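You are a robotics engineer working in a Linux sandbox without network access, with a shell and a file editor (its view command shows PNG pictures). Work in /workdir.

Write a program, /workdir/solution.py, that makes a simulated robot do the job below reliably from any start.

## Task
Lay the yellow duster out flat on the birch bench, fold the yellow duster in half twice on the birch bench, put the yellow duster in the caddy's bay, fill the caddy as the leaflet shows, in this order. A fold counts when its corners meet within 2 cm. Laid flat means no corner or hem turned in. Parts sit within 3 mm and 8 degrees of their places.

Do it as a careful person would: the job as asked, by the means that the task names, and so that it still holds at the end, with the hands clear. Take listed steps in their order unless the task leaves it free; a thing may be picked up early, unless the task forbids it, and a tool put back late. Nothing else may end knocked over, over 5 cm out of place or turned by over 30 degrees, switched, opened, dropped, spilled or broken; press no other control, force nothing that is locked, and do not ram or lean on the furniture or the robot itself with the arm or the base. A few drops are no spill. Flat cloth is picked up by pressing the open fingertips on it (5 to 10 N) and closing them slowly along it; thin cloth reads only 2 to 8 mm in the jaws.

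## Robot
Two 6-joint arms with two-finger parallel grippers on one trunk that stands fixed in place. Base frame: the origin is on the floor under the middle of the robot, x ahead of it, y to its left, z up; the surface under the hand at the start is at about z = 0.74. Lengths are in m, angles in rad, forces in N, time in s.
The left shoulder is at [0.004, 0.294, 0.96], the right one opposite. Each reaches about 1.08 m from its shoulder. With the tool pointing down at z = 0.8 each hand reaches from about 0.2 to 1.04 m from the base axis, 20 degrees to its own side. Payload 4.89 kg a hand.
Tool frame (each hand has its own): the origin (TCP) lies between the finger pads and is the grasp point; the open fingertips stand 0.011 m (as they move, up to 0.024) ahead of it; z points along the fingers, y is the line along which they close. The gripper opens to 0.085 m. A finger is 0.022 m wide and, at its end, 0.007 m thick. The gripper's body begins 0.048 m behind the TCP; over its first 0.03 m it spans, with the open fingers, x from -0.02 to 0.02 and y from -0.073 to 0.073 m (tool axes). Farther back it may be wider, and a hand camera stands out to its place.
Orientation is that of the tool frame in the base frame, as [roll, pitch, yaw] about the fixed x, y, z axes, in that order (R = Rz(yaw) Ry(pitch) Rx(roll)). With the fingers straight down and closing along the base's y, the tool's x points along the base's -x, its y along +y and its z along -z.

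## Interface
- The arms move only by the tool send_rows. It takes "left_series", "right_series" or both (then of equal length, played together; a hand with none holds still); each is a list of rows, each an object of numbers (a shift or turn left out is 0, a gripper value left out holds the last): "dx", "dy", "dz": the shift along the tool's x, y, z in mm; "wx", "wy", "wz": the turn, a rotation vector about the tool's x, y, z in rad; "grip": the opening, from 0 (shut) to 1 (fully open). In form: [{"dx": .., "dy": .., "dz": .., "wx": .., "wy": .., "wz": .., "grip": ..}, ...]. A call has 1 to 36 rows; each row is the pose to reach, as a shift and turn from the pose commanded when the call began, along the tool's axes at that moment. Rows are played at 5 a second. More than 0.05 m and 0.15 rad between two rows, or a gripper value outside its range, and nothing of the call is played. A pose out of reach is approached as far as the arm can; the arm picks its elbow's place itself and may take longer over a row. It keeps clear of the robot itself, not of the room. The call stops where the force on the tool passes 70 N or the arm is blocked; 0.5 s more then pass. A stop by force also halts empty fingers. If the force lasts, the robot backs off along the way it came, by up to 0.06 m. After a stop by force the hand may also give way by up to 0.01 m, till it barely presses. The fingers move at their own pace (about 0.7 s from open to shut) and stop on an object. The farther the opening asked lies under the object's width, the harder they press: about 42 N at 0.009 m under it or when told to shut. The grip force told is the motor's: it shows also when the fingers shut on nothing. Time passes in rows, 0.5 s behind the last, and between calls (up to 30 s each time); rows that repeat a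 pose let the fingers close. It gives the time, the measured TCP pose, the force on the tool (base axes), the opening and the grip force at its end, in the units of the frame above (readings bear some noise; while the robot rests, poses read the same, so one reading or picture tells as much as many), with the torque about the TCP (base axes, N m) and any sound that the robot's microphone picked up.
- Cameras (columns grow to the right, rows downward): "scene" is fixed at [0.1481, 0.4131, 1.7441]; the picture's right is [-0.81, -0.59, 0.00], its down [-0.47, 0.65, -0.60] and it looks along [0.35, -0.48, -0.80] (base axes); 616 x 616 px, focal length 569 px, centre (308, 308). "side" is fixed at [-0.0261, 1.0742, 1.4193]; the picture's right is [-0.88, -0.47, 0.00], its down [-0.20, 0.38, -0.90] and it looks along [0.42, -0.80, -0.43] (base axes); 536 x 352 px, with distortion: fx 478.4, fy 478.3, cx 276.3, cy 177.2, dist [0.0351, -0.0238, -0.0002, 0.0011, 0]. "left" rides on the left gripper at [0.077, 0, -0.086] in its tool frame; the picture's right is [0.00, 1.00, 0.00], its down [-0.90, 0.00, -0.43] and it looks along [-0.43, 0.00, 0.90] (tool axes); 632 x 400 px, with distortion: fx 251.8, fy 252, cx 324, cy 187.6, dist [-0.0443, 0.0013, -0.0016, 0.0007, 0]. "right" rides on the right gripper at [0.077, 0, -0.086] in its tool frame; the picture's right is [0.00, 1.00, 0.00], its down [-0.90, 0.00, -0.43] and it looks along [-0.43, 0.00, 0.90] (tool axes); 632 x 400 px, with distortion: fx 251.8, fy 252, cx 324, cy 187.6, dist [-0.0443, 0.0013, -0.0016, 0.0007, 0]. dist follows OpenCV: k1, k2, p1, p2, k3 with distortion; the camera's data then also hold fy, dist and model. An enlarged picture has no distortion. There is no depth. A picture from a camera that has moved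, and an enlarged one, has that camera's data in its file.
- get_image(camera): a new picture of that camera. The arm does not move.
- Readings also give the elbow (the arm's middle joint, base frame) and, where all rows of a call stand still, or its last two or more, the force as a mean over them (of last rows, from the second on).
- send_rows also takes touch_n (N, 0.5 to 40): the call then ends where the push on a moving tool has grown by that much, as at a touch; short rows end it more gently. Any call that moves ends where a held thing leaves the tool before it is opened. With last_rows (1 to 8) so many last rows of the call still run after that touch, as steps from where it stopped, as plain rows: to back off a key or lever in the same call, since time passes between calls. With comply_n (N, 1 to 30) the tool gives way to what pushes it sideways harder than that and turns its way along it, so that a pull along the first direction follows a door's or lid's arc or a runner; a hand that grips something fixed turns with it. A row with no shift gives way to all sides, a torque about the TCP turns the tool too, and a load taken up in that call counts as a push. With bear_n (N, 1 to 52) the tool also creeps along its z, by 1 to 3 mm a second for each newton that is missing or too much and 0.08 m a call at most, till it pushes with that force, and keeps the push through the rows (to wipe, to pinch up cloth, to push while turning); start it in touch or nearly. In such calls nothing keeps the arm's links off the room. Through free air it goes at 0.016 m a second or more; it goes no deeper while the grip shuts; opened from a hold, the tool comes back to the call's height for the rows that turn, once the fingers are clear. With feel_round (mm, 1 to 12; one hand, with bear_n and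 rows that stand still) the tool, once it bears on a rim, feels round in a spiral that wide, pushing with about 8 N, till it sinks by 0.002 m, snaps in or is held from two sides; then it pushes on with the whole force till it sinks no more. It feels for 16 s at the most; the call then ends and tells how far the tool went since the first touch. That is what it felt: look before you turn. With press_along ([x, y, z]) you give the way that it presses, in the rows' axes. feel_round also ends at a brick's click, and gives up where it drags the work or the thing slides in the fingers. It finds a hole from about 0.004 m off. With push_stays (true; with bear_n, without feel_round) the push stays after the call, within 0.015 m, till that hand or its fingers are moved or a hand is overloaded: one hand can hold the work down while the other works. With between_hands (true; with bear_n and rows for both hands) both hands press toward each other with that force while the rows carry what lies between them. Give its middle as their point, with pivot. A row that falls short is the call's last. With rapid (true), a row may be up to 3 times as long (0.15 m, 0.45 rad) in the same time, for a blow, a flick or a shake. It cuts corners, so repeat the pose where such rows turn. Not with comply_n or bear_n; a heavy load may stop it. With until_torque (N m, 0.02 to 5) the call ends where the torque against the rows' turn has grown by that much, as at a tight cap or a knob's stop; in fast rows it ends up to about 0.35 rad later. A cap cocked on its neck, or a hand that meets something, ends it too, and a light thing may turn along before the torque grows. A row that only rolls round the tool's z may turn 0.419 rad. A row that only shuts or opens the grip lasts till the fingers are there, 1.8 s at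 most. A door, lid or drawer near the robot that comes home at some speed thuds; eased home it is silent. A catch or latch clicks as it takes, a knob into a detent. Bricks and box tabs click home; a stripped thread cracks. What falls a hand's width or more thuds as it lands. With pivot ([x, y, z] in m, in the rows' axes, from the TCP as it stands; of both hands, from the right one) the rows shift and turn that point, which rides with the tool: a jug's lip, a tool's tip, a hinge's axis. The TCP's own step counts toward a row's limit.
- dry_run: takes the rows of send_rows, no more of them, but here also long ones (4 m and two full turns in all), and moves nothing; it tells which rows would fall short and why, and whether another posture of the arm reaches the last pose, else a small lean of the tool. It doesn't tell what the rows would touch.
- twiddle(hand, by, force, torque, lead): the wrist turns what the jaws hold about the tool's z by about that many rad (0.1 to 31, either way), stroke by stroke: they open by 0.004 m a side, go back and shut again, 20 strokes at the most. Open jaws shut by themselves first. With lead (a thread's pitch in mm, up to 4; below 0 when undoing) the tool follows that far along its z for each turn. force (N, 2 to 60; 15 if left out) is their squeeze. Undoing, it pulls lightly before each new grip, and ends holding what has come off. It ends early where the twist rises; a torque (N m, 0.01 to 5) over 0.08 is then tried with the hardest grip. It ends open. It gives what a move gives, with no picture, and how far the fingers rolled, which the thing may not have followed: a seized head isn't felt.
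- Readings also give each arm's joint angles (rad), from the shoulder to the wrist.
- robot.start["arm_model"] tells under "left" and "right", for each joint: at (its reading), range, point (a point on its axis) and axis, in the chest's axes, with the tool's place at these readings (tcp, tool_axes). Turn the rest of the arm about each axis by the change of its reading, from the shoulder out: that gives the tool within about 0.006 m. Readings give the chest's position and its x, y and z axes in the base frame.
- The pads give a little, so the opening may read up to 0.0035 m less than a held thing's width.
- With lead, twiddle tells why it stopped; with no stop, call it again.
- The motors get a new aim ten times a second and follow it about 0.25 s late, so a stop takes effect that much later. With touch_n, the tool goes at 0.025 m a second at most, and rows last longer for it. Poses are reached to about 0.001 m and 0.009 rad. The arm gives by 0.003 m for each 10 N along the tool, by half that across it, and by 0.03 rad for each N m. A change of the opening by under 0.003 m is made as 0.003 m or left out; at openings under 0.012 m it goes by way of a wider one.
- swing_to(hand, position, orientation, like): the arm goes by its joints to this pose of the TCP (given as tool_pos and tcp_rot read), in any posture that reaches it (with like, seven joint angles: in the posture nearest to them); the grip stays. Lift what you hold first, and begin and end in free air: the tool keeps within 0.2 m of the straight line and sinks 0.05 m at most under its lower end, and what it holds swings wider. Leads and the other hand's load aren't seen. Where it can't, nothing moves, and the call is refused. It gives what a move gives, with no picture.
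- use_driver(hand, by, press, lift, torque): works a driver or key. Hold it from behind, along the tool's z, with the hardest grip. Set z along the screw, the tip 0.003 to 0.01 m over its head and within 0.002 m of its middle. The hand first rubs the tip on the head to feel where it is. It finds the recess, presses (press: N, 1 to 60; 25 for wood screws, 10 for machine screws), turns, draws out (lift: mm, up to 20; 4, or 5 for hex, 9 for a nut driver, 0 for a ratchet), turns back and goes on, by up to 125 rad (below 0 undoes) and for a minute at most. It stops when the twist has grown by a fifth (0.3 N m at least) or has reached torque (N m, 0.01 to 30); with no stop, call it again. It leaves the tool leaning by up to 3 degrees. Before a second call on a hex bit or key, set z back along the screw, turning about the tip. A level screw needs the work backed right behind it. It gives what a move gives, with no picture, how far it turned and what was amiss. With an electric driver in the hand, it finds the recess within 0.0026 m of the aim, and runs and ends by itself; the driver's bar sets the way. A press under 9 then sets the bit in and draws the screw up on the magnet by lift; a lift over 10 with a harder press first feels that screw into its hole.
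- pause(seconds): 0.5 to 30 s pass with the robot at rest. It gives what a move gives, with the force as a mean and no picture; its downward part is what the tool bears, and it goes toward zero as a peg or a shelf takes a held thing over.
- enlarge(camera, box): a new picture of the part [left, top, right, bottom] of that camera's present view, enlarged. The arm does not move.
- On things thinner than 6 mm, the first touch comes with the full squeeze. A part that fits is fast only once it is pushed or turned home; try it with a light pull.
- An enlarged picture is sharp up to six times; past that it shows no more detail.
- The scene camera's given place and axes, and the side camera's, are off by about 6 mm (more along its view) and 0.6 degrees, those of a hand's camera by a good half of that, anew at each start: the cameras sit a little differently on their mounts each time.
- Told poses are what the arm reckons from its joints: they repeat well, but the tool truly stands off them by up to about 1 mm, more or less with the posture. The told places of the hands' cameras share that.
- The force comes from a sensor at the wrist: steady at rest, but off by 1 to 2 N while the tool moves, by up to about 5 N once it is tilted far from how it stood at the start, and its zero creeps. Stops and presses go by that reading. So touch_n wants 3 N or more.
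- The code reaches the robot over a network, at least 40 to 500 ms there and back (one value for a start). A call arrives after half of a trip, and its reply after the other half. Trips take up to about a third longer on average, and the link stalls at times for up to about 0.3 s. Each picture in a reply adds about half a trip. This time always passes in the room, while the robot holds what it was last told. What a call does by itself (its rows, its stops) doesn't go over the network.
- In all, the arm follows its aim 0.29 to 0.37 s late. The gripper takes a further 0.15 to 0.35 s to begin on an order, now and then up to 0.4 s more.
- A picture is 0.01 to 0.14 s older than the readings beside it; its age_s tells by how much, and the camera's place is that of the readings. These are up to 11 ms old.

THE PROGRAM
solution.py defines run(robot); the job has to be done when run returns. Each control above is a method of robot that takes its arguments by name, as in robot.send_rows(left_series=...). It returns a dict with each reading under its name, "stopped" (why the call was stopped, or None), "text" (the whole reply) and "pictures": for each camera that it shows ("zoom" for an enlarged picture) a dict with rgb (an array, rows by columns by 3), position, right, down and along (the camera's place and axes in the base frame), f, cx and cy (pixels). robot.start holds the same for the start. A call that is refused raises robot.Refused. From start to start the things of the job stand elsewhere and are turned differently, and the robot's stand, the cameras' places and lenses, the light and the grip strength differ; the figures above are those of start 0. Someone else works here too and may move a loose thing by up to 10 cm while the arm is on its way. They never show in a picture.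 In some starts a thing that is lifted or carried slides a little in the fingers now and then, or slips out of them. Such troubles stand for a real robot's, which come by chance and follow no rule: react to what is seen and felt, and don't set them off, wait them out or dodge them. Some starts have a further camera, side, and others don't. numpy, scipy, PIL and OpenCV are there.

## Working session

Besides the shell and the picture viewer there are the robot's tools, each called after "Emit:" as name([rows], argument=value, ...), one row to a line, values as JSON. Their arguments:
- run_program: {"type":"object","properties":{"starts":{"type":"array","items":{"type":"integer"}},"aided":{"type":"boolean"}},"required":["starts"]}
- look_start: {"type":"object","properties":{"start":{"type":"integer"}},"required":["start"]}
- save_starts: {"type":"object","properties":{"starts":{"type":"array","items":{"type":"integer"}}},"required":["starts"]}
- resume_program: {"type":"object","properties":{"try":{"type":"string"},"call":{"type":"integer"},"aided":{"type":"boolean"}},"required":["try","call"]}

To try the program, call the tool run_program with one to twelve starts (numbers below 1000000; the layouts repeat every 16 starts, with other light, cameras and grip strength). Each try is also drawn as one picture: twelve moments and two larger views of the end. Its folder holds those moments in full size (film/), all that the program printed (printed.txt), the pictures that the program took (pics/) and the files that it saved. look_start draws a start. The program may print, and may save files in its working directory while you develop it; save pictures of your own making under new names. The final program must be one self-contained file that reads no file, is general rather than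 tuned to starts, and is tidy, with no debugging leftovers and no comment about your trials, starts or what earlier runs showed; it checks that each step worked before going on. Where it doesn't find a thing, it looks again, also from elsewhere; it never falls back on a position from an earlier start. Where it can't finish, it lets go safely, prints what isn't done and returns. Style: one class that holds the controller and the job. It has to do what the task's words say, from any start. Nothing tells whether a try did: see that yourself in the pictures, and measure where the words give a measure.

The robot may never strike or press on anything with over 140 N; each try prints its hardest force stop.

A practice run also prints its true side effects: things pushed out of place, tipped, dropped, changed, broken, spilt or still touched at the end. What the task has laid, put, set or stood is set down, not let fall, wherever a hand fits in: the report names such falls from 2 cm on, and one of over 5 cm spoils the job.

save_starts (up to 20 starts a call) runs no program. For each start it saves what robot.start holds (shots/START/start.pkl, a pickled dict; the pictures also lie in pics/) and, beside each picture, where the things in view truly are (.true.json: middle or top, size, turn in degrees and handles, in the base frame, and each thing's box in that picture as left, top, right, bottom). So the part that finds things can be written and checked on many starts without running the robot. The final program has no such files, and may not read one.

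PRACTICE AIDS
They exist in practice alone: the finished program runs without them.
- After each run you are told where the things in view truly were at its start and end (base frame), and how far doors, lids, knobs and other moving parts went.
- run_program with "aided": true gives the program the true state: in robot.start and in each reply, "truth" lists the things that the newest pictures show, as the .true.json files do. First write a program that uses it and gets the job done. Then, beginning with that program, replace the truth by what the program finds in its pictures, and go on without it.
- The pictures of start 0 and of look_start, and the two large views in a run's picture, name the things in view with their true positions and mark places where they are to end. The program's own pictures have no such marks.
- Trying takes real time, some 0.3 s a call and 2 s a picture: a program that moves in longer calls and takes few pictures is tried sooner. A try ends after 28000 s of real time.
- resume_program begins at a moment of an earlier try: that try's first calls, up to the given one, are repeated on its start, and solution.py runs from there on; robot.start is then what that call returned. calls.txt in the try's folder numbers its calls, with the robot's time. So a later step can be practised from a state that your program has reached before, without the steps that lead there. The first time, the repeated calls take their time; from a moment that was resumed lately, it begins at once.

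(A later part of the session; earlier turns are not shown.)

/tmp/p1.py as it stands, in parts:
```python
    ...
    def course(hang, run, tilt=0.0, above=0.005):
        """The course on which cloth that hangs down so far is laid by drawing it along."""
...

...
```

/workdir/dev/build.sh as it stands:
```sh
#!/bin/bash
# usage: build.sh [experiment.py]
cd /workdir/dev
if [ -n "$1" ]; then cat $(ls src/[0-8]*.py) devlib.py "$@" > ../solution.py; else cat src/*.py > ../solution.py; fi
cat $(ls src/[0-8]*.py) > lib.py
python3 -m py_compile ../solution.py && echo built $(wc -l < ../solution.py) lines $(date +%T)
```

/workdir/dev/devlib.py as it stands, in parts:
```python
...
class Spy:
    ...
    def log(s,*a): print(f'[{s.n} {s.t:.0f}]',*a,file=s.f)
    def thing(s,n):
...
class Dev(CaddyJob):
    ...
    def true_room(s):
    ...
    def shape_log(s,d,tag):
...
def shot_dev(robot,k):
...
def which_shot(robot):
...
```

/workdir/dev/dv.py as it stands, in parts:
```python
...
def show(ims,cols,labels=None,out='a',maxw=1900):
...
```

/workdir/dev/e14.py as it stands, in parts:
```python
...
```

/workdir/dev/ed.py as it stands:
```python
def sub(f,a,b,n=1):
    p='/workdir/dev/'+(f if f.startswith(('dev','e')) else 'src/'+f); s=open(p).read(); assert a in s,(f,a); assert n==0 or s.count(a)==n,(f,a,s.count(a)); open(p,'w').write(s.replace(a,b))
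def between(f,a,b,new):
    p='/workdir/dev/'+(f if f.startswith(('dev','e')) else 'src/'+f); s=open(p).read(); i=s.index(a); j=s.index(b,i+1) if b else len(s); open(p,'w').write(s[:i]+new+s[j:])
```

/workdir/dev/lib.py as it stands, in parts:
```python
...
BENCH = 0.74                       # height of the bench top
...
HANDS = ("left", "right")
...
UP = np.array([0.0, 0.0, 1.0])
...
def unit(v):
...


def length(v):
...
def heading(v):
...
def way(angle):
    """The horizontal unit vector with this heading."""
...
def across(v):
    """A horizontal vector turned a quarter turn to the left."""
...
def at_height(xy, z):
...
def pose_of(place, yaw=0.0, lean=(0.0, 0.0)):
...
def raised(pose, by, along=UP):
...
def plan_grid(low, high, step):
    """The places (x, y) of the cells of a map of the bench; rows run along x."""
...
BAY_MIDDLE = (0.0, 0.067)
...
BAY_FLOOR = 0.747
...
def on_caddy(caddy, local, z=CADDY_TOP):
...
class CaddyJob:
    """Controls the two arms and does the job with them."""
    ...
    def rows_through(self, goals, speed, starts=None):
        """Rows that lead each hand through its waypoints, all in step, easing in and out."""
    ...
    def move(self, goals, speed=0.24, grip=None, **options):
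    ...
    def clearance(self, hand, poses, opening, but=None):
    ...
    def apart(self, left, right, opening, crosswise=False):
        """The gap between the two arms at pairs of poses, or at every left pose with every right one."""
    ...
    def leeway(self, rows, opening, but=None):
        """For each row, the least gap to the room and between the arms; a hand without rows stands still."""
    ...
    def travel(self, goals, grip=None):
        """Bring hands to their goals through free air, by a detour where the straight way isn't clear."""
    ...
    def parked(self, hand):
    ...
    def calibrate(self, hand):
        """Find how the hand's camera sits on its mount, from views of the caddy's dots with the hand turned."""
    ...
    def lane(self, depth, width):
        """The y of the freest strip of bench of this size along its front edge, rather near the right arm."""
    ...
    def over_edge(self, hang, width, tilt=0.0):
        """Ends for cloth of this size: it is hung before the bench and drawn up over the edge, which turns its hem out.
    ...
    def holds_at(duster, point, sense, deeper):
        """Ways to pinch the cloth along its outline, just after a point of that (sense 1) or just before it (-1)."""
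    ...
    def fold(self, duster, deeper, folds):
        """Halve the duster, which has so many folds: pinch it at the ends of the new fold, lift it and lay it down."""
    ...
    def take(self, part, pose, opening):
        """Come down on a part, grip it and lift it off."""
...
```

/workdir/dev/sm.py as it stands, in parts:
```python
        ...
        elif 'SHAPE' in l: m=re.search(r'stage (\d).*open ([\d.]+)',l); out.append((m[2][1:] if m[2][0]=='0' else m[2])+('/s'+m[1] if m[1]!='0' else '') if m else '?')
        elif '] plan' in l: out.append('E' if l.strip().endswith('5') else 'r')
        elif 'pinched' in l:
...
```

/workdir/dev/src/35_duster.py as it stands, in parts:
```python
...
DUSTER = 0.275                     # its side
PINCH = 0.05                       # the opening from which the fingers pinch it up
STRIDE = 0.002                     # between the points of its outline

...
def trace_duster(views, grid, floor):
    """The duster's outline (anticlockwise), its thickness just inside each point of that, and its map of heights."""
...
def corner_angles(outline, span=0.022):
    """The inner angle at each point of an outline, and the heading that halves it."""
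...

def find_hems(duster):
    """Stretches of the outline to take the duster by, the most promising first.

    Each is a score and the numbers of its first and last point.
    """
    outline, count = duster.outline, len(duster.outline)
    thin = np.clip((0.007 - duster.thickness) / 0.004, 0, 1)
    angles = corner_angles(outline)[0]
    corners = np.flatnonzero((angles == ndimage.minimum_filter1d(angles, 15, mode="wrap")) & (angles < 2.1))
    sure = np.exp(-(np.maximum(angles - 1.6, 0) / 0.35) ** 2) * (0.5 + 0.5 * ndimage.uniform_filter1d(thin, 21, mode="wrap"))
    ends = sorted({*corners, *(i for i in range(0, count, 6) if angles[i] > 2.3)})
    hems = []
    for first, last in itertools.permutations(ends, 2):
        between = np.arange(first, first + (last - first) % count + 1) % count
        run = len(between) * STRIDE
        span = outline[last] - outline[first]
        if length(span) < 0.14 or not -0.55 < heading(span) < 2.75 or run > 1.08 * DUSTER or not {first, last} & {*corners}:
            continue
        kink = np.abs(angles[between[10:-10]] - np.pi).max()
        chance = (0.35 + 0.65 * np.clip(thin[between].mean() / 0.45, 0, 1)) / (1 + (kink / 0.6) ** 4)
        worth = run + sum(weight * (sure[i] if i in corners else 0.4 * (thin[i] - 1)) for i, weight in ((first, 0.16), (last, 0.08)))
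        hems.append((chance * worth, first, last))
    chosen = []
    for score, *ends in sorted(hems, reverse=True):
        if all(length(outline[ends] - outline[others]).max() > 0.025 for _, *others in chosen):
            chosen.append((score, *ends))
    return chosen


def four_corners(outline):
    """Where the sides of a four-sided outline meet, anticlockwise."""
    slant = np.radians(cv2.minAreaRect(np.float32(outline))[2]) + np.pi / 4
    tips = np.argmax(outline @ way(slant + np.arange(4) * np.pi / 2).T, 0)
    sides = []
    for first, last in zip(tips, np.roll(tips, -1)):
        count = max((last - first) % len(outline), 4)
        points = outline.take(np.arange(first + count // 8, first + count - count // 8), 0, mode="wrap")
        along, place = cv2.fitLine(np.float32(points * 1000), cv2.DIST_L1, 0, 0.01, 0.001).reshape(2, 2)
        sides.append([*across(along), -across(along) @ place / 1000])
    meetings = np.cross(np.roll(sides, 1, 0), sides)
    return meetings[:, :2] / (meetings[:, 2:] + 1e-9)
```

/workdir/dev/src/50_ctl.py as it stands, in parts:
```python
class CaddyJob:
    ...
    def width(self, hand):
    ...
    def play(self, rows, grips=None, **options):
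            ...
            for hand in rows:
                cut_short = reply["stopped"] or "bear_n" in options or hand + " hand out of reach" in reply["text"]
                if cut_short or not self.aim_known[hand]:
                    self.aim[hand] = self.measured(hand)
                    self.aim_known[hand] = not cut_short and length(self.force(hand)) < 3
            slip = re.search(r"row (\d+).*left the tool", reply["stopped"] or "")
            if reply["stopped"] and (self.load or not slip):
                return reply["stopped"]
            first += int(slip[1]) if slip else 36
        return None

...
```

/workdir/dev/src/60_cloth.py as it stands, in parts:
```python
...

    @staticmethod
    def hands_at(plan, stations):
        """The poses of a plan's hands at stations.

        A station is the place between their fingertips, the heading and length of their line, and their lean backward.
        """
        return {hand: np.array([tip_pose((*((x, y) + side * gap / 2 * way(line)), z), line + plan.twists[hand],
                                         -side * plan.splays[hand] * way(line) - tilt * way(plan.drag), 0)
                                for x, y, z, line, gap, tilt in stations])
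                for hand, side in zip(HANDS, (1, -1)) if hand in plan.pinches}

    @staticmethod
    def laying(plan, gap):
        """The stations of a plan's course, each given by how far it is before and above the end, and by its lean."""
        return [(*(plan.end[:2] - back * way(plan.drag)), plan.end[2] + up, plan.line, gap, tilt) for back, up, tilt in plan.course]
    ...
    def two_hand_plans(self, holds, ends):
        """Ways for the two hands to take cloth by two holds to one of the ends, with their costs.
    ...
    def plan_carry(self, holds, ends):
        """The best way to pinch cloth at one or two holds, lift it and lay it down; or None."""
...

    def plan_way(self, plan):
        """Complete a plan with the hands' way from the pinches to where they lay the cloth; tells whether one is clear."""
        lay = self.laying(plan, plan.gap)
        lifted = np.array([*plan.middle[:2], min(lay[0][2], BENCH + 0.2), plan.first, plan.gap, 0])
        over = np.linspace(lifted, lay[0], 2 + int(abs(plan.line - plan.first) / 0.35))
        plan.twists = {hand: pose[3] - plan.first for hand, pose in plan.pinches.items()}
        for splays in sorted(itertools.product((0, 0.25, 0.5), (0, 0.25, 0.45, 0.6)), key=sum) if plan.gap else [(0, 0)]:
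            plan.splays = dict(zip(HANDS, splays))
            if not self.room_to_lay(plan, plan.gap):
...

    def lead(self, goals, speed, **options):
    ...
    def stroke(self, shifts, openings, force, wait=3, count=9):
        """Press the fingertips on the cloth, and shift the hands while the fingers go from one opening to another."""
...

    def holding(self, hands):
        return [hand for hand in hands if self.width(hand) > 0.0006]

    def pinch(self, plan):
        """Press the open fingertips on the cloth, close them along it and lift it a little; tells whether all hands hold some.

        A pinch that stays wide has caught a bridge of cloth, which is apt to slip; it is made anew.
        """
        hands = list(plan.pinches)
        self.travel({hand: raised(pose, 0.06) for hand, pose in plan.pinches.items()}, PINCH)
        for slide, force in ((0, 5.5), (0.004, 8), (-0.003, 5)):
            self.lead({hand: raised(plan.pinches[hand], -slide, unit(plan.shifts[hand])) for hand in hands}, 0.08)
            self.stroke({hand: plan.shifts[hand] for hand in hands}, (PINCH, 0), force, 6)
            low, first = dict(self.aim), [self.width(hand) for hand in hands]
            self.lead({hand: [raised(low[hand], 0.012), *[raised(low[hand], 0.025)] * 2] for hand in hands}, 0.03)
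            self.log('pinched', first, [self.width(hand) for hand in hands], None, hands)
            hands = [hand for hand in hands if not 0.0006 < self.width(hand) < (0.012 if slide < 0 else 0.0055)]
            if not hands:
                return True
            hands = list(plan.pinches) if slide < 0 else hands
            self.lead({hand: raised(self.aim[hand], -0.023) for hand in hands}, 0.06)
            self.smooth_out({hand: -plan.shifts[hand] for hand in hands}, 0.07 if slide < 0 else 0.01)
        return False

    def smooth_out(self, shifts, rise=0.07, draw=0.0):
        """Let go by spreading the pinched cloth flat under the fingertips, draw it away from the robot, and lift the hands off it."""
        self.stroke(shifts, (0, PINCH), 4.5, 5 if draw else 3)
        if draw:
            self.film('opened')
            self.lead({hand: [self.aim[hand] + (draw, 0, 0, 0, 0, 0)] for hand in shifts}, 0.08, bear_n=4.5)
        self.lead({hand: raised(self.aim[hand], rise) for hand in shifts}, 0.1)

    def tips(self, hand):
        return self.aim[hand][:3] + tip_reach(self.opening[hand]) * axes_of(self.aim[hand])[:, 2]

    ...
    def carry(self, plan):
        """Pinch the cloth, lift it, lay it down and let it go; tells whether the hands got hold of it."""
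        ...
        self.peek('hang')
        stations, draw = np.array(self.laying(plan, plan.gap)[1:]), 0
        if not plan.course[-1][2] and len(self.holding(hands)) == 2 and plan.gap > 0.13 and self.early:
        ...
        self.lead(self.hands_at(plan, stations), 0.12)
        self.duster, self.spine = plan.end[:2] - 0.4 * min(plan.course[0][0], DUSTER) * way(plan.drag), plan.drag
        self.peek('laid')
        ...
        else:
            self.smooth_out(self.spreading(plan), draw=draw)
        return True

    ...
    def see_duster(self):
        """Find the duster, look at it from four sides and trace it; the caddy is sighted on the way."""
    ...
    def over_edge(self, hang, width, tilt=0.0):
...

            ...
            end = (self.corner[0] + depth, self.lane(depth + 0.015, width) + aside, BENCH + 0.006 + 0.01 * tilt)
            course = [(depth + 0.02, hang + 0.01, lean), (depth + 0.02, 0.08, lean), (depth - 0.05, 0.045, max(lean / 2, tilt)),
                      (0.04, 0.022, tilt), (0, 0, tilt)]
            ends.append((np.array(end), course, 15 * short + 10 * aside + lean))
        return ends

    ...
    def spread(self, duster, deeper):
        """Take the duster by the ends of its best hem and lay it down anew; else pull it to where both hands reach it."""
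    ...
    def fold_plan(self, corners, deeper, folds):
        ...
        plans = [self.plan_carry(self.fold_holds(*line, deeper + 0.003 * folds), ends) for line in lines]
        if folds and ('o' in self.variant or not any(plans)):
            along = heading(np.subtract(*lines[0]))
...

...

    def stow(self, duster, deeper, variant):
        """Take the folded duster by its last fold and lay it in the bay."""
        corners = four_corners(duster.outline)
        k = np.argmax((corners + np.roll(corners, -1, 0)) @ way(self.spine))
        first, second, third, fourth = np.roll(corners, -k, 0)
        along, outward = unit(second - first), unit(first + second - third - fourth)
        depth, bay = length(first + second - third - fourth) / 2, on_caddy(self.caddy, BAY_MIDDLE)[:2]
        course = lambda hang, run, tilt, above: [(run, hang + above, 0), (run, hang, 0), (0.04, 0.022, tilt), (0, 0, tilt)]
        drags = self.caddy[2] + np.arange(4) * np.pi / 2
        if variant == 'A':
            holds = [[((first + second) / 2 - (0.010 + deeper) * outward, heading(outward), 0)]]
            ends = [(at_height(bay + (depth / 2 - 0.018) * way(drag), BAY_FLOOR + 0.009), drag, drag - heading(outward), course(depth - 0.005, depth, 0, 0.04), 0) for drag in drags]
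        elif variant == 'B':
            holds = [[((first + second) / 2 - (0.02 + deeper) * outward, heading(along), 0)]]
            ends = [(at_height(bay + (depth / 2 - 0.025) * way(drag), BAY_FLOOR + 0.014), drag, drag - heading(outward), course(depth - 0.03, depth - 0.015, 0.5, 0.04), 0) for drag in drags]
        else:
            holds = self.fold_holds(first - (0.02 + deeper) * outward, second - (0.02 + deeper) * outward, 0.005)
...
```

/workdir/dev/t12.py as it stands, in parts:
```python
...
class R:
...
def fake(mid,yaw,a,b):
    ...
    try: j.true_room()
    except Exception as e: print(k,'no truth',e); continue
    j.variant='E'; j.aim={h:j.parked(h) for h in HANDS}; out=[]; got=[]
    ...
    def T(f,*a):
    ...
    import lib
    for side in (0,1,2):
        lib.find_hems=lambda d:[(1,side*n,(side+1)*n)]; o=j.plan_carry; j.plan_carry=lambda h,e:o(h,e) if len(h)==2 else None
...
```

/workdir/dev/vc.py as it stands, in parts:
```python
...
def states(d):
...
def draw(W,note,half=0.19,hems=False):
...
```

```bash
cd /workdir/dev; cp -r src src_bak2; python - <<'EOF'
from ed import *
between('35_duster.py','def find_hems(duster):','def four_corners(outline):','''def find_hems(duster):
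    """Sides of the outline to take the duster by, the most promising first: a score and their first and last point's numbers.

    Its right side is preferred. Laying it down by that turns it a quarter turn, so that one hem after the other is turned out.
    """
    outline, count = duster.outline, len(duster.outline)
    angles = corner_angles(outline)[0]
    thin = ndimage.uniform_filter1d(np.clip((0.007 - duster.thickness) / 0.004, 0, 1), 21, mode="wrap")
    worth = 0.04 * np.exp(-(np.maximum(angles - 1.6, 0) / 0.6) ** 2) * (1 + thin)
    ends = {*np.flatnonzero((angles == ndimage.minimum_filter1d(angles, 15, mode="wrap")) & (angles < 2.6)), *range(0, count, 12)}
    hems = []
    for first, last in itertools.permutations(ends, 2):
        span = outline[last] - outline[first]
        if 0.12 < length(span) < 1.08 * DUSTER and -0.9 < heading(span) < 2.75:
            side = outline.take(np.arange(first, first + (last - first) % count), 0, mode="wrap")
            bulge = np.max((outline[first] - side) @ across(unit(span)))
            hems.append((length(span) - 1.5 * bulge - 0.1 * max(abs(heading(span)), 0.3) + worth[first] + worth[last], first, last))
    chosen = []
    for score, *pair in sorted(hems, reverse=True):
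        if all(length(outline[pair] - outline[others]).max() > 0.025 for _, *others in chosen):
            chosen.append((score, *pair))
    return chosen


''')
sub('35_duster.py','PINCH = 0.05 ','PINCH = 0.04 ')
EOF
./build.sh e14.py; cat > t22.py <<'EOF'
from vc import *
ims=[];lab=[]
for a in sys.argv[2:]:
    d,*its=a.split(':')
    for tag,W,note in states(d):
        if its and tag[2:] not in its or not thing(W[0],'duster'): continue
        t=thing(W[0],'duster'); c=np.array(t['centre'][:2]); g=plan_grid(c-.19,c+.19,0.001)
        D=trace_duster(W[-4:],g,0.74); s,a,b=find_hems(D)[0]
        H=[CaddyJob.holds_at(D,a,1,0)[0],CaddyJob.holds_at(D,b,-1,0)[0]]
        im,o=draw(W,dict(hem=[(D.outline[a],),(D.outline[b],)],pinches={h:pose_of(at_height(p,BENCH),y) for h,(p,y,c) in zip('rl',H)})); ims.append(im); lab.append(f'{d} {tag} {o}')
show(ims,int(sys.argv[1]),lab)
EOF
python t22.py 7 027_start7:0:1:2:3:4:5:6:7 027_start10:0:1:2:3:4:5 027_start4:0:1:2 027_start13:0:1:2:3:4:5:6 027_start14:0:1 027_start1:0:2
```

```text
built 1808 lines 22:00:31
```

View /workdir/v/a.png

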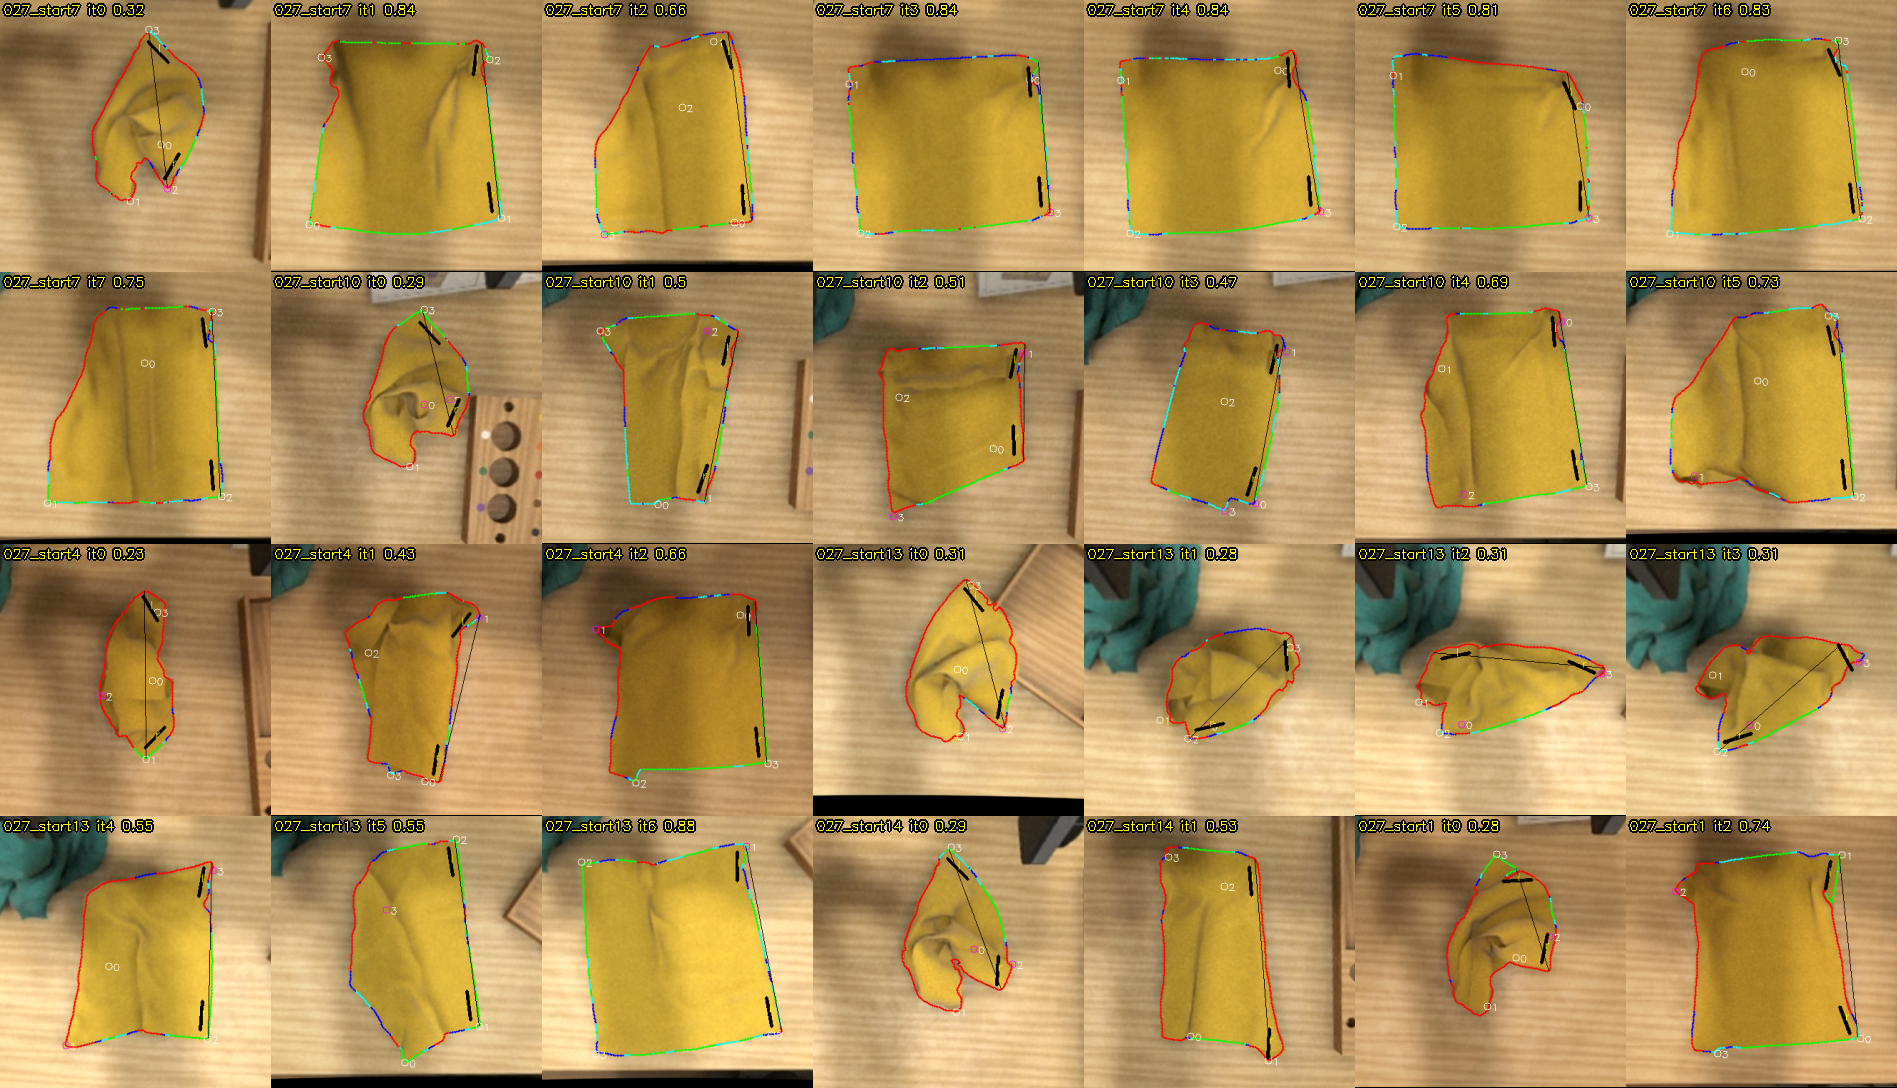

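```bash
cd /workdir/dev; python - <<'EOF'
from ed import *
sub('35_duster.py',"*range(0, count, 12)}","*np.flatnonzero(angles < 3.3)[::12]}")
sub('50_ctl.py',"""            first += int(slip[1]) if slip else 36
""","""            misses = [length(np.asarray(poses)[first:first + 36] - self.aim[hand]) for hand, poses in rows.items()]
            first += 1 + np.argmin(np.sum(misses, 0)[:int(slip[1])]) if slip else 36
""")
between('60_cloth.py','    @staticmethod\n    def spreading(plan):','    def plan_way(self, plan):','''    @staticmethod
    def spreading(plan):
        """How the hands shift while their fingers open on the cloth, so that the inner ones draw it taut."""
        sides = (1, -1) if len(plan.pinches) == 2 else (0,)
        return {hand: (SPREAD / 2 + 0.003) * at_height(side * way(plan.line), np.sin(plan.splays[hand]))
                for hand, side in zip(plan.pinches, sides)}

    def room_to_lay(self, plan, gap):
        """Whether the hands have room to lay the cloth with this gap between them, and to let it go."""
        ways = self.hands_at(plan, self.laying(plan, gap))
        opened = {hand: raised(ways[hand][-1], 1, shift - 0.005 * UP) for hand, shift in self.spreading(plan).items()}
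        return self.leeway(ways, 0.02).min() > 0.006 and (plan.course[-1][2] or self.leeway(opened, SPREAD).min() > 0.004)

''')
sub('60_cloth.py',"(0, 0.25, 0.45, 0.6)), key=sum)","(0, 0.25, 0.45, 0.6)), key=lambda s: abs(s[0] - (0.5 if 's' in self.variant and not plan.course[-1][2] else 0)) + s[1])")
between('60_cloth.py','    def holding(self, hands):','    def tips(self, hand):','''    def holding(self, hands):
        return [hand for hand in hands if self.width(hand) > 0.0005]

    def pinch(self, plan):
        """Press the open fingertips on the cloth, close them along it and lift it a little; tells whether all hands hold some.

        A pinch that stays wide has caught a bridge of cloth, which is apt to slip; it is made anew.
        """
        hands = list(plan.pinches)
        self.travel({hand: raised(pose, 0.05) for hand, pose in plan.pinches.items()}, PINCH)
        for slide, force in ((0, 7), (0.004, 9), (-0.003, 6)):
            self.lead({hand: raised(plan.pinches[hand], -slide, unit(plan.shifts[hand])) for hand in hands}, 0.08)
            self.stroke({hand: plan.shifts[hand] for hand in hands}, (PINCH, 0), force, 6)
            low, first = dict(self.aim), [self.width(hand) for hand in hands]
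            self.lead({hand: [raised(low[hand], 0.012), *[raised(low[hand], 0.025)] * 2] for hand in hands}, 0.03)
            self.log('pinched', first, [self.width(hand) for hand in hands], None, hands)
            hands = [hand for hand in hands if not 0.0012 < self.width(hand) < (0.012 if slide < 0 or plan.course[-1][2] else 0.0065)]
            if not hands:
                return True
            hands = list(plan.pinches) if slide < 0 else hands
            self.lead({hand: raised(self.aim[hand], -0.023) for hand in hands}, 0.06)
            self.let_go({hand: -plan.shifts[hand] for hand in hands}, 0.07 if slide < 0 else 0.01)
        return False

    def let_go(self, shifts, rise=0.07):
        """Spread the pinched cloth flat under the fingertips, and lift the hands off it."""
        self.stroke(shifts, (0, SPREAD), 6)
        self.lead({hand: raised(self.aim[hand], rise) for hand in shifts}, 0.1)

''')
between('60_cloth.py',"        stations, draw = np.array","        self.duster, self.spine =","""        stations = self.laying(plan, plan.gap)[1:]
        self.lead(self.hands_at(plan, stations if self.holding(hands) == hands else stations[-2:]), 0.12)
""")
sub('60_cloth.py',"self.smooth_out(self.spreading(plan), draw=draw)","self.let_go(self.spreading(plan))")
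sub('60_cloth.py',"""            course = [(depth + 0.02, hang + 0.01, lean), (depth + 0.02, 0.08, lean), (depth - 0.05, 0.045, max(lean / 2, tilt)),
                      (0.04, 0.022, tilt), (0, 0, tilt)]
""","""            course = [(depth - 0.06, hang + 0.01, lean), (depth + 0.02, hang + 0.01, lean), (depth + 0.02, 0.08, lean),
                      (depth - 0.05, 0.045, max(lean / 2, tilt)), (0.04, 0.022, tilt), (0, 0, tilt)]
""")
sub('60_cloth.py',"0.4 * min(plan.course[0][0], DUSTER)","0.4 * min(plan.course[0][1], DUSTER)")
sub('60_cloth.py',"""    @staticmethod
    def fold_holds(""",'''    def smooth(self, duster):
        """Press the corners of the open duster flat, and draw its near and its far hem taut."""
        corners = four_corners(duster.outline)
        middle = corners.mean(0)
        for first, second in corners[np.argsort(corners[:, 0])].reshape(2, 2, 2):
            along, inward = unit(second - first), unit(2 * middle - first - second)
            holds = [[(place + 0.012 * inward + side * (0.01 + PINCH / 2) * along, heading(inward), 0)]
                     for place, side in ((first, 1), (second, -1))]
            plans = [plan for plan in self.two_hand_plans(holds, [(middle, 0, heading(along), None, 0)]) if plan.cost < np.inf]
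            if plans:
                plan = min(plans, key=lambda plan: plan.cost)
                self.travel({hand: raised(pose, 0.03) for hand, pose in plan.pinches.items()}, PINCH)
                self.lead(plan.pinches, 0.08)
                self.stroke({hand: -0.016 * unit(shift) for hand, shift in plan.shifts.items()}, (PINCH, PINCH), 6, 5)
                self.lead({hand: raised(self.aim[hand], 0.04) for hand in HANDS}, 0.1)

    @staticmethod
    def fold_holds(''')
s=open('src/60_cloth.py').read(); i=s.index('    def stow(self, duster')
s=s[:i]+'''    def stow(self, duster, deeper, variant):
        """Take the folded duster by its last fold, draw it over the bay's rim and lay it in the bay."""
        corners = four_corners(duster.outline)
        k = np.argmax((corners + np.roll(corners, -1, 0)) @ way(self.spine))
        first, second, third, fourth = np.roll(corners, -k, 0)
        outward, depth = unit(first + second - third - fourth), length(first + second - third - fourth) / 2
        inset = {'A': 0.02, 'B': 0.008}[variant] + deeper
        hang, bay = depth - 0.02, on_caddy(self.caddy, BAY_MIDDLE)[:2]
        ends = [(at_height(bay + (depth / 2 - 0.02) * way(drag), BAY_FLOOR + 0.012), drag, drag + np.pi / 2,
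                 [(0.19, hang + 0.03, 0), (0.12, hang - 0.01, 0), (0.06, 0.06, tilt), (0.02, 0.02, tilt), (0, 0, tilt)], -tilt)
                for drag in self.caddy[2] + np.arange(4) * np.pi / 2 for tilt in (0.6, 0.3)]
        plan = self.plan_carry(self.fold_holds(first - inset * outward, second - inset * outward, 0.005), ends)
        if not plan:
            raise RuntimeError("the hands have no room to put the duster in the bay")
        return self.carry(plan)
'''
open('src/60_cloth.py','w').write(s)
sub('35_duster.py',"STRIDE = ","SPREAD = 0.05                      # the opening to which they spread it again\nSTRIDE = ")
sub('60_cloth.py',"if folds and ('o' in self.variant or not any(plans)):","if folds and not any(plans):")
EOF
cat > t12.py.new <<'EOF'
EOF
python - <<'EOF'
s=open('/workdir/dev/t12.py').read()
s=s.replace("for side in (0,1,2):","for side in (0,):").replace("    print(k,","    T(j.stow,fake(p.end[:2]-.055*way(p.drag),p.drag,.14,.14),0,'A'); out[-1]+=' drag %.1f tilt %.1f'%(got[-1].drag,got[-1].course[-1][2])\n    print(k,")
open('/workdir/dev/t12.py','w').write(s)
EOF
rm t12.py.new; ./build.sh e14.py; python t12.py 0 1 2 3 4 5 6 7 8 9 10 11 12 13 14 15
```

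```text
built 1810 lines 22:02:40
0 [ 0.28  -0.585] lane [0.16 0.98] | n2 c1.0 e0.29 s[0, 0.45] t2 | n2 c0.2 e0.17 s[0, 0.45] t2 | n1 c0.5 e0.17 s[0, 0] t1 | n2 c-0.2 e0.28 s[0, 0.25] t1 drag -0.7 tilt 0.3
1 [ 0.38  -0.585] lane [0.16 0.86] | n2 c0.6 e0.29 s[0.5, 0.45] t2 | n2 c-0.1 e0.17 s[0, 0] t0 | n2 c0.6 e0.17 s[0.25, 0] t0 | n2 c-0.3 e0.33 s[0, 0.25] t0 drag -0.1 tilt 0.3
2 [ 0.28  -0.585] lane [0.16 0.92] | n2 c0.6 e0.29 s[0, 0.45] t2 | n2 c-0.1 e0.17 s[0, 0] t0 | n2 c0.6 e0.17 s[0, 0.25] t0 | n2 c-0.3 e0.31 s[0, 0.25] t0 drag 0.1 tilt 0.3
3 [ 0.38  -0.585] lane [0.16 0.86] | n2 c0.6 e0.29 s[0.5, 0.45] t2 | n2 c-0.1 e0.17 s[0, 0] t0 | n2 c0.6 e0.17 s[0.25, 0] t1 | n2 c-0.4 e0.31 s[0, 0.25] t0 drag -0.0 tilt 0.3
4 [ 0.38  -0.635] lane [0.16 0.94] | n2 c0.6 e0.29 s[0.25, 0.25] t1 | n2 c-0.1 e0.17 s[0, 0] t0 | n2 c0.6 e0.17 s[0.25, 0] t0 | n2 c-0.3 e0.32 s[0, 0.25] t0 drag 0.1 tilt 0.3
5 [ 0.38  -0.585] lane [0.16 0.91] | n2 c0.6 e0.29 s[0, 0.45] t1 | n2 c-0.1 e0.17 s[0, 0] t0 | n2 c0.9 e0.17 s[0.5, 0] t0 | n2 c-0.4 e0.33 s[0, 0.25] t0 drag 0.0 tilt 0.3
6 [ 0.28  -0.585] lane [0.16 0.93] | n2 c0.6 e0.29 s[0, 0.6] t1 | n2 c-0.1 e0.17 s[0, 0] t0 | n2 c0.7 e0.17 s[0, 0.25] t0 | n2 c-0.3 e0.32 s[0, 0.25] t0 drag -0.2 tilt 0.3
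7 [ 0.33  -0.585] lane [0.16 0.88] | n2 c0.6 e0.29 s[0, 0.25] t1 | n2 c-0.1 e0.17 s[0, 0] t1 | n2 c0.7 e0.17 s[0, 0.25] t0 | n2 c-0.3 e0.20 s[0, 0.25] t0 drag 6.2 tilt 0.3
8 [ 0.33  -0.685] lane [0.16 0.96] | n2 c0.6 e0.29 s[0, 0.25] t1 | n2 c-0.1 e0.17 s[0, 0] t0 | n2 c0.7 e0.17 s[0, 0.25] t0 | n2 c-0.3 e0.27 s[0, 0.25] t0 drag 0.1 tilt 0.3
9 [ 0.38  -0.585] lane [0.16 0.87] | n2 c0.6 e0.29 s[0, 0.25] t1 | n2 c-0.1 e0.17 s[0, 0] t0 | n2 c0.6 e0.17 s[0.25, 0] t0 | n2 c-0.3 e0.30 s[0, 0.25] t0 drag 0.0 tilt 0.3
10 [ 0.28  -0.635] lane [0.16 0.96] | n2 c0.6 e0.29 s[0.25, 0] t1 | n2 c-0.1 e0.17 s[0, 0] t0 | n2 c0.7 e0.17 s[0, 0.25] t0 | n2 c-0.3 e0.19 s[0, 0.25] t0 drag -0.1 tilt 0.3
11 [ 0.28  -0.585] lane [0.16 0.9 ] | n2 c0.6 e0.29 s[0, 0.45] t1 | n2 c-0.1 e0.17 s[0, 0] t0 | n2 c0.6 e0.17 s[0, 0.25] t0 | n2 c-0.3 e0.32 s[0, 0.25] t0 drag -0.1 tilt 0.3
12 [ 0.38  -0.635] lane [0.16 0.93] | n2 c0.6 e0.29 s[0, 0.25] t1 | n2 c-0.1 e0.17 s[0, 0] t0 | n2 c0.6 e0.17 s[0.25, 0] t0 | n2 c-0.3 e0.30 s[0, 0.25] t0 drag 0.1 tilt 0.3
13 [ 0.33  -0.635] lane [0.16 1.  ] | n2 c1.2 e0.26 s[0, 0.45] t2 | n2 c-0.1 e0.17 s[0, 0.25] t0 | n2 c1.0 e0.17 s[0.5, 0.25] t0 | n2 c-0.2 e0.28 s[0, 0.25] t0 drag -0.6 tilt 0.3
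14 [ 0.38  -0.635] lane [0.16 0.87] | n2 c0.6 e0.29 s[0.25, 0.45] t1 | n2 c-0.1 e0.17 s[0, 0] t0 | n2 c0.7 e0.17 s[0.25, 0] t0 | n2 c-0.4 e0.34 s[0, 0.25] t0 drag 0.0 tilt 0.3
15 [ 0.33  -0.585] lane [0.16 0.94] | n2 c0.6 e0.29 s[0, 0.45] t1 | n2 c-0.1 e0.17 s[0, 0] t0 | n2 c0.9 e0.17 s[0.5, 0.25] t0 | n2 c-0.3 e0.32 s[0, 0.25] t0 drag -0.2 tilt 0.3
```

```bash
cd /workdir/dev; cat > t23.py <<'EOF'
from t12 import *
for k in (0,13):
    j=Dev(R(k)); j.log=lambda *a:0; j.true_room(); j.variant='E'; j.aim={h:j.parked(h) for h in HANDS}; got=[]; j.carry=got.append
    mid=np.array([j.corner[0]+.16,j.lane(.3,.295)]); j.fold(fake(mid,0,.275,.275),0,0); p=got[-1]; print(k,p.end)
    for dx,dy in ((0,0),(.04,0),(0,-.03),(0,.03)):
        c=four_corners(fake(p.end[:2]-(.058-dx,-dy),0,.14,.28).outline); m=(c+np.roll(c,1,0))/2; line=sorted([m[::2],m[1::2]],key=lambda l:length(l[1]-l[0]))[0]
        ends=[(e,0,l,*r) for e,*r in j.over_edge(.1475,.157,.6)[:4] for l in (np.pi/2,-np.pi/2)]
        P=sorted([q for q in j.two_hand_plans(j.fold_holds(*line,.003),ends) if q.cost<np.inf],key=lambda q:q.cost)
        ok=[i for i,q in enumerate(P[:60]) if j.plan_way(q)]
        print(dx,dy,len(P),ok[:5],[(round(q.cost,2),round(q.first,1),[v[3:].round(2).tolist() for v in q.pinches.values()],round(float(j.apart(*q.pinches.values(),PINCH)[0]),3)) for q in P[:1]])
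EOF
python t23.py
```

```text
0 [0.4525 0.42   0.752 ]
0 0 8 [] [(np.float64(0.96), np.float64(0.0), [[0.0, -0.6, -0.0], [0.0, 0.0, 0.0]], 0.02)]
0.04 0 20 [] [(np.float64(0.96), np.float64(0.0), [[0.0, -0.6, -0.0], [-0.0, 0.0, 0.0]], 0.02)]
0 -0.03 8 [] [(np.float64(0.96), np.float64(0.0), [[0.0, -0.6, -0.0], [0.0, 0.0, 0.0]], 0.02)]
0 0.03 0 [] []
13 [0.5025 0.415  0.752 ]
0 0 20 [1, 4, 5, 8, 10] [(np.float64(0.96), np.float64(0.0), [[0.0, -0.6, -0.0], [0.0, 0.0, 0.0]], 0.02)]
0.04 0 32 [0, 1, 2, 3, 4] [(np.float64(0.97), np.float64(0.0), [[0.0, -0.45, -0.0], [0.0, 0.25, 0.0]], 0.031)]
0 -0.03 28 [0, 1, 2, 3, 4] [(np.float64(0.94), np.float64(0.0), [[0.0, -0.75, -0.0], [0.0, 0.0, 0.0]], 0.041)]
0 0.03 12 [] [(np.float64(0.97), np.float64(0.0), [[0.0, -0.45, -0.0], [0.0, 0.25, 0.0]], 0.03)]
```

```bash
cd /workdir/dev; python - <<'EOF'
from ed import *
sub('60_cloth.py',"itertools.product((0, 0.25, 0.5), (0, 0.25, 0.45, 0.6))","itertools.product((0, 0.25, 0.5, 0.7), (0, 0.25, 0.45, 0.6))")
EOF
./build.sh e14.py; python t23.py | cut -c1-60
```

```text
built 1810 lines 22:03:54
0 [0.4525 0.42   0.752 ]
0 0 8 [] [(np.float64(0.96), np.float64(0.0), [[0.0, -0.6, -
0.04 0 20 [] [(np.float64(0.96), np.float64(0.0), [[0.0, -0.
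0 -0.03 8 [] [(np.float64(0.96), np.float64(0.0), [[0.0, -0.
0 0.03 0 [] []
13 [0.5025 0.415  0.752 ]
0 0 20 [1, 4, 5, 8, 10] [(np.float64(0.96), np.float64(0.0),
0.04 0 32 [0, 1, 2, 3, 4] [(np.float64(0.97), np.float64(0.0
0 -0.03 28 [0, 1, 2, 3, 4] [(np.float64(0.94), np.float64(0.
0 0.03 12 [] [(np.float64(0.97), np.float64(0.0), [[0.0, -0.
```

```bash
cd /workdir/dev; cat > t24.py <<'EOF'
from t12 import *
j=Dev(R(0)); j.log=lambda *a:0; j.true_room(); j.variant='E'; j.aim={h:j.parked(h) for h in HANDS}; got=[]; j.carry=got.append
mid=np.array([j.corner[0]+.16,j.lane(.3,.295)]); j.fold(fake(mid,0,.275,.275),0,0); p=got[-1]
c=four_corners(fake(p.end[:2]-(.058,0),0,.14,.28).outline); m=(c+np.roll(c,1,0))/2; line=sorted([m[::2],m[1::2]],key=lambda l:length(l[1]-l[0]))[0]
ends=[(e,0,l,*r) for e,*r in j.over_edge(.1475,.157,.6)[:4] for l in (np.pi/2,-np.pi/2)]
q=min(j.two_hand_plans(j.fold_holds(*line,.003),ends),key=lambda q:q.cost); print(q.end,q.gap,q.line,q.middle)
lay=j.laying(q,q.gap); over=np.linspace([*q.middle[:2],lay[0][2],q.first,q.gap,0],lay[0],6); q.twists={h:x[3]-q.first for h,x in q.pinches.items()}
for s in ((0,.25),(.25,0),(.5,0),(.5,.25),(.7,0)):
    q.splays=dict(zip(HANDS,s)); W=j.hands_at(q,[*over,*lay[1:]])
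    print(s,'apart',(j.apart(W['left'],W['right'],.012)*1000).round(0),'L',(j.clearance('left',W['left'],.012)*1000).round(0),'R',(j.clearance('right',W['right'],.012)*1000).round(0))
EOF
python t24.py
```

```text
[0.4525 0.355  0.752 ] 0.0999999856948849 1.570796326794897 [0.3945 0.42   0.74  ]
(0, 0.25) apart [-56. -66. -54. -22. -21. -22. -22. -22. -23. -23. -23.] L [158. 158. 158. 158. 158. 158. 158. 150.  86.  63.  41.] R [119. 120. 122. 123. 125. 127. 124. 124.  83.  49.  29.]
(0.25, 0) apart [-52. -65. -57. -32. -21. -19. -19. -21. -22. -22. -22.] L [158. 158. 158. 158. 158. 158. 158. 147.  83.  60.  38.] R [121. 122. 123. 124. 125. 126. 123. 123.  86.  63.  41.]
(0.5, 0) apart [-24.   8.  11.  12.  12.  13. -29. -35.   8.   8.   8.] L [158. 158. 158. 158. 158. 158. 158. 140.  77.  54.  32.] R [121. 122. 123. 124. 125. 126. 123. 123.  86.  63.  41.]
(0.5, 0.25) apart [-13. -15.  13.  42.  50.  49. -23. -23.  43.  43.  43.] L [158. 158. 158. 158. 158. 158. 158. 140.  77.  54.  32.] R [119. 120. 122. 123. 125. 127. 124. 124.  83.  49.  29.]
(0.7, 0) apart [-18.   1.  15.  40.  40.  41. -32. -35.  34.  34.  34.] L [158. 158. 158. 158. 158. 158. 158. 131.  69.  46.  24.] R [121. 122. 123. 124. 125. 126. 123. 123.  86.  63.  41.]
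```

```bash
cd /workdir/dev; python - <<'EOF'
from ed import *
between('60_cloth.py',"            ways = {hand: np.vstack([raised(plan.pinches[hand], 1, plan.shifts[hand] + 0.03 * UP), poses])","        return False\n\n    def lead","""            for stops in (over, over[1:]):
                ways = {hand: np.vstack([raised(plan.pinches[hand], 1, plan.shifts[hand] + 0.03 * UP), poses])
                        for hand, poses in self.hands_at(plan, [*stops, *lay[1:]]).items()}
                rows = self.rows_through(ways, 0.24, {hand: poses[0] for hand, poses in ways.items()})
                if self.leeway(rows, 0.012).min() > 0.004:
                    plan.lift = {hand: poses[:1 + len(stops)] for hand, poses in ways.items()}
                    return True
""")
EOF
cat > e14.py <<'EOF'
def run(robot):
    global PINCH,SPREAD
    k=which_shot(robot); j=shot_dev(robot,k); j.variant,stow,PINCH=dict(l.split(':') for l in open('/workdir/dev/queue.txt').read().split())[str(k)].split(',')
    PINCH=float(PINCH)/1000; SPREAD=PINCH+.01
    pickle.dump(dict(robot.start),open('start.pkl','wb'))
    try:
        j.log('VARIANT',j.variant,stow,PINCH); j.move({h:j.parked(h) for h in HANDS})
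        done=0; fails=0; j.calibrate('left'); smoothed=False
        for it in range(30):
            j.tag='it%d'%it
            d=j.see_duster(); T=j.shape_log(d,'%s stage %d'%(j.tag,done))
            ok=[True,T.open>=0.97 and T.half>0.262,T.half<0.04 and T.open>0.44,T.quarter<0.05 and T.open>0.2,T.bay]
            done=next(n for n in (done+1,done,0) if ok[n])
            if done==4 or j.robot.t>(520 if not done else 640): break
            deeper=0.006*(fails%3); j.peeking=done>0
            if done<2 and T.open>0.9 and not smoothed and ('p' in j.variant or not done): j.log('plan smooth'); j.smooth(d); smoothed=True; done=0; continue
            smoothed=False
            got=j.stow(d,deeper,stow) if done==3 else j.fold(d,deeper,done-1) if done else j.spread(d,deeper)
            fails=0 if got else fails+1
    except Exception as e:
        import traceback; j.log('ERR',traceback.format_exc())
EOF
sed -i "s/elif '\] plan' in l: out.append('E' if l.strip().endswith('5') else 'r')/elif '] plan' in l: out.append('P' if 'smooth' in l else 'E' if l.strip().endswith('6') else 'r')/" sm.py
echo "0:p,A,40 1:sp,B,40 2:p,A,30 3:sp,B,30 4:p,B,40 5:sp,A,40 7:p,B,30 8:sp,A,30 10:sp,B,40 13:p,A,40 14:p,B,30 15:sp,A,30" > queue.txt
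./build.sh e14.py; python t12.py 0 13
```

```text
built 1813 lines 22:04:38
0 [ 0.28  -0.585] lane [0.16 0.98] | n2 c1.0 e0.29 s[0, 0.25] t2 | n2 c0.2 e0.17 s[0, 0.45] t2 | n2 c1.3 e0.17 s[0.25, 0.25] t1 | n2 c-0.2 e0.28 s[0, 0.25] t0 drag -0.7 tilt 0.3
13 [ 0.33  -0.635] lane [0.16 1.  ] | n2 c1.2 e0.26 s[0, 0.25] t3 | n2 c-0.1 e0.17 s[0, 0.25] t0 | n2 c1.0 e0.17 s[0.25, 0.25] t0 | n2 c-0.2 e0.28 s[0, 0.25] t0 drag -0.6 tilt 0.3
```

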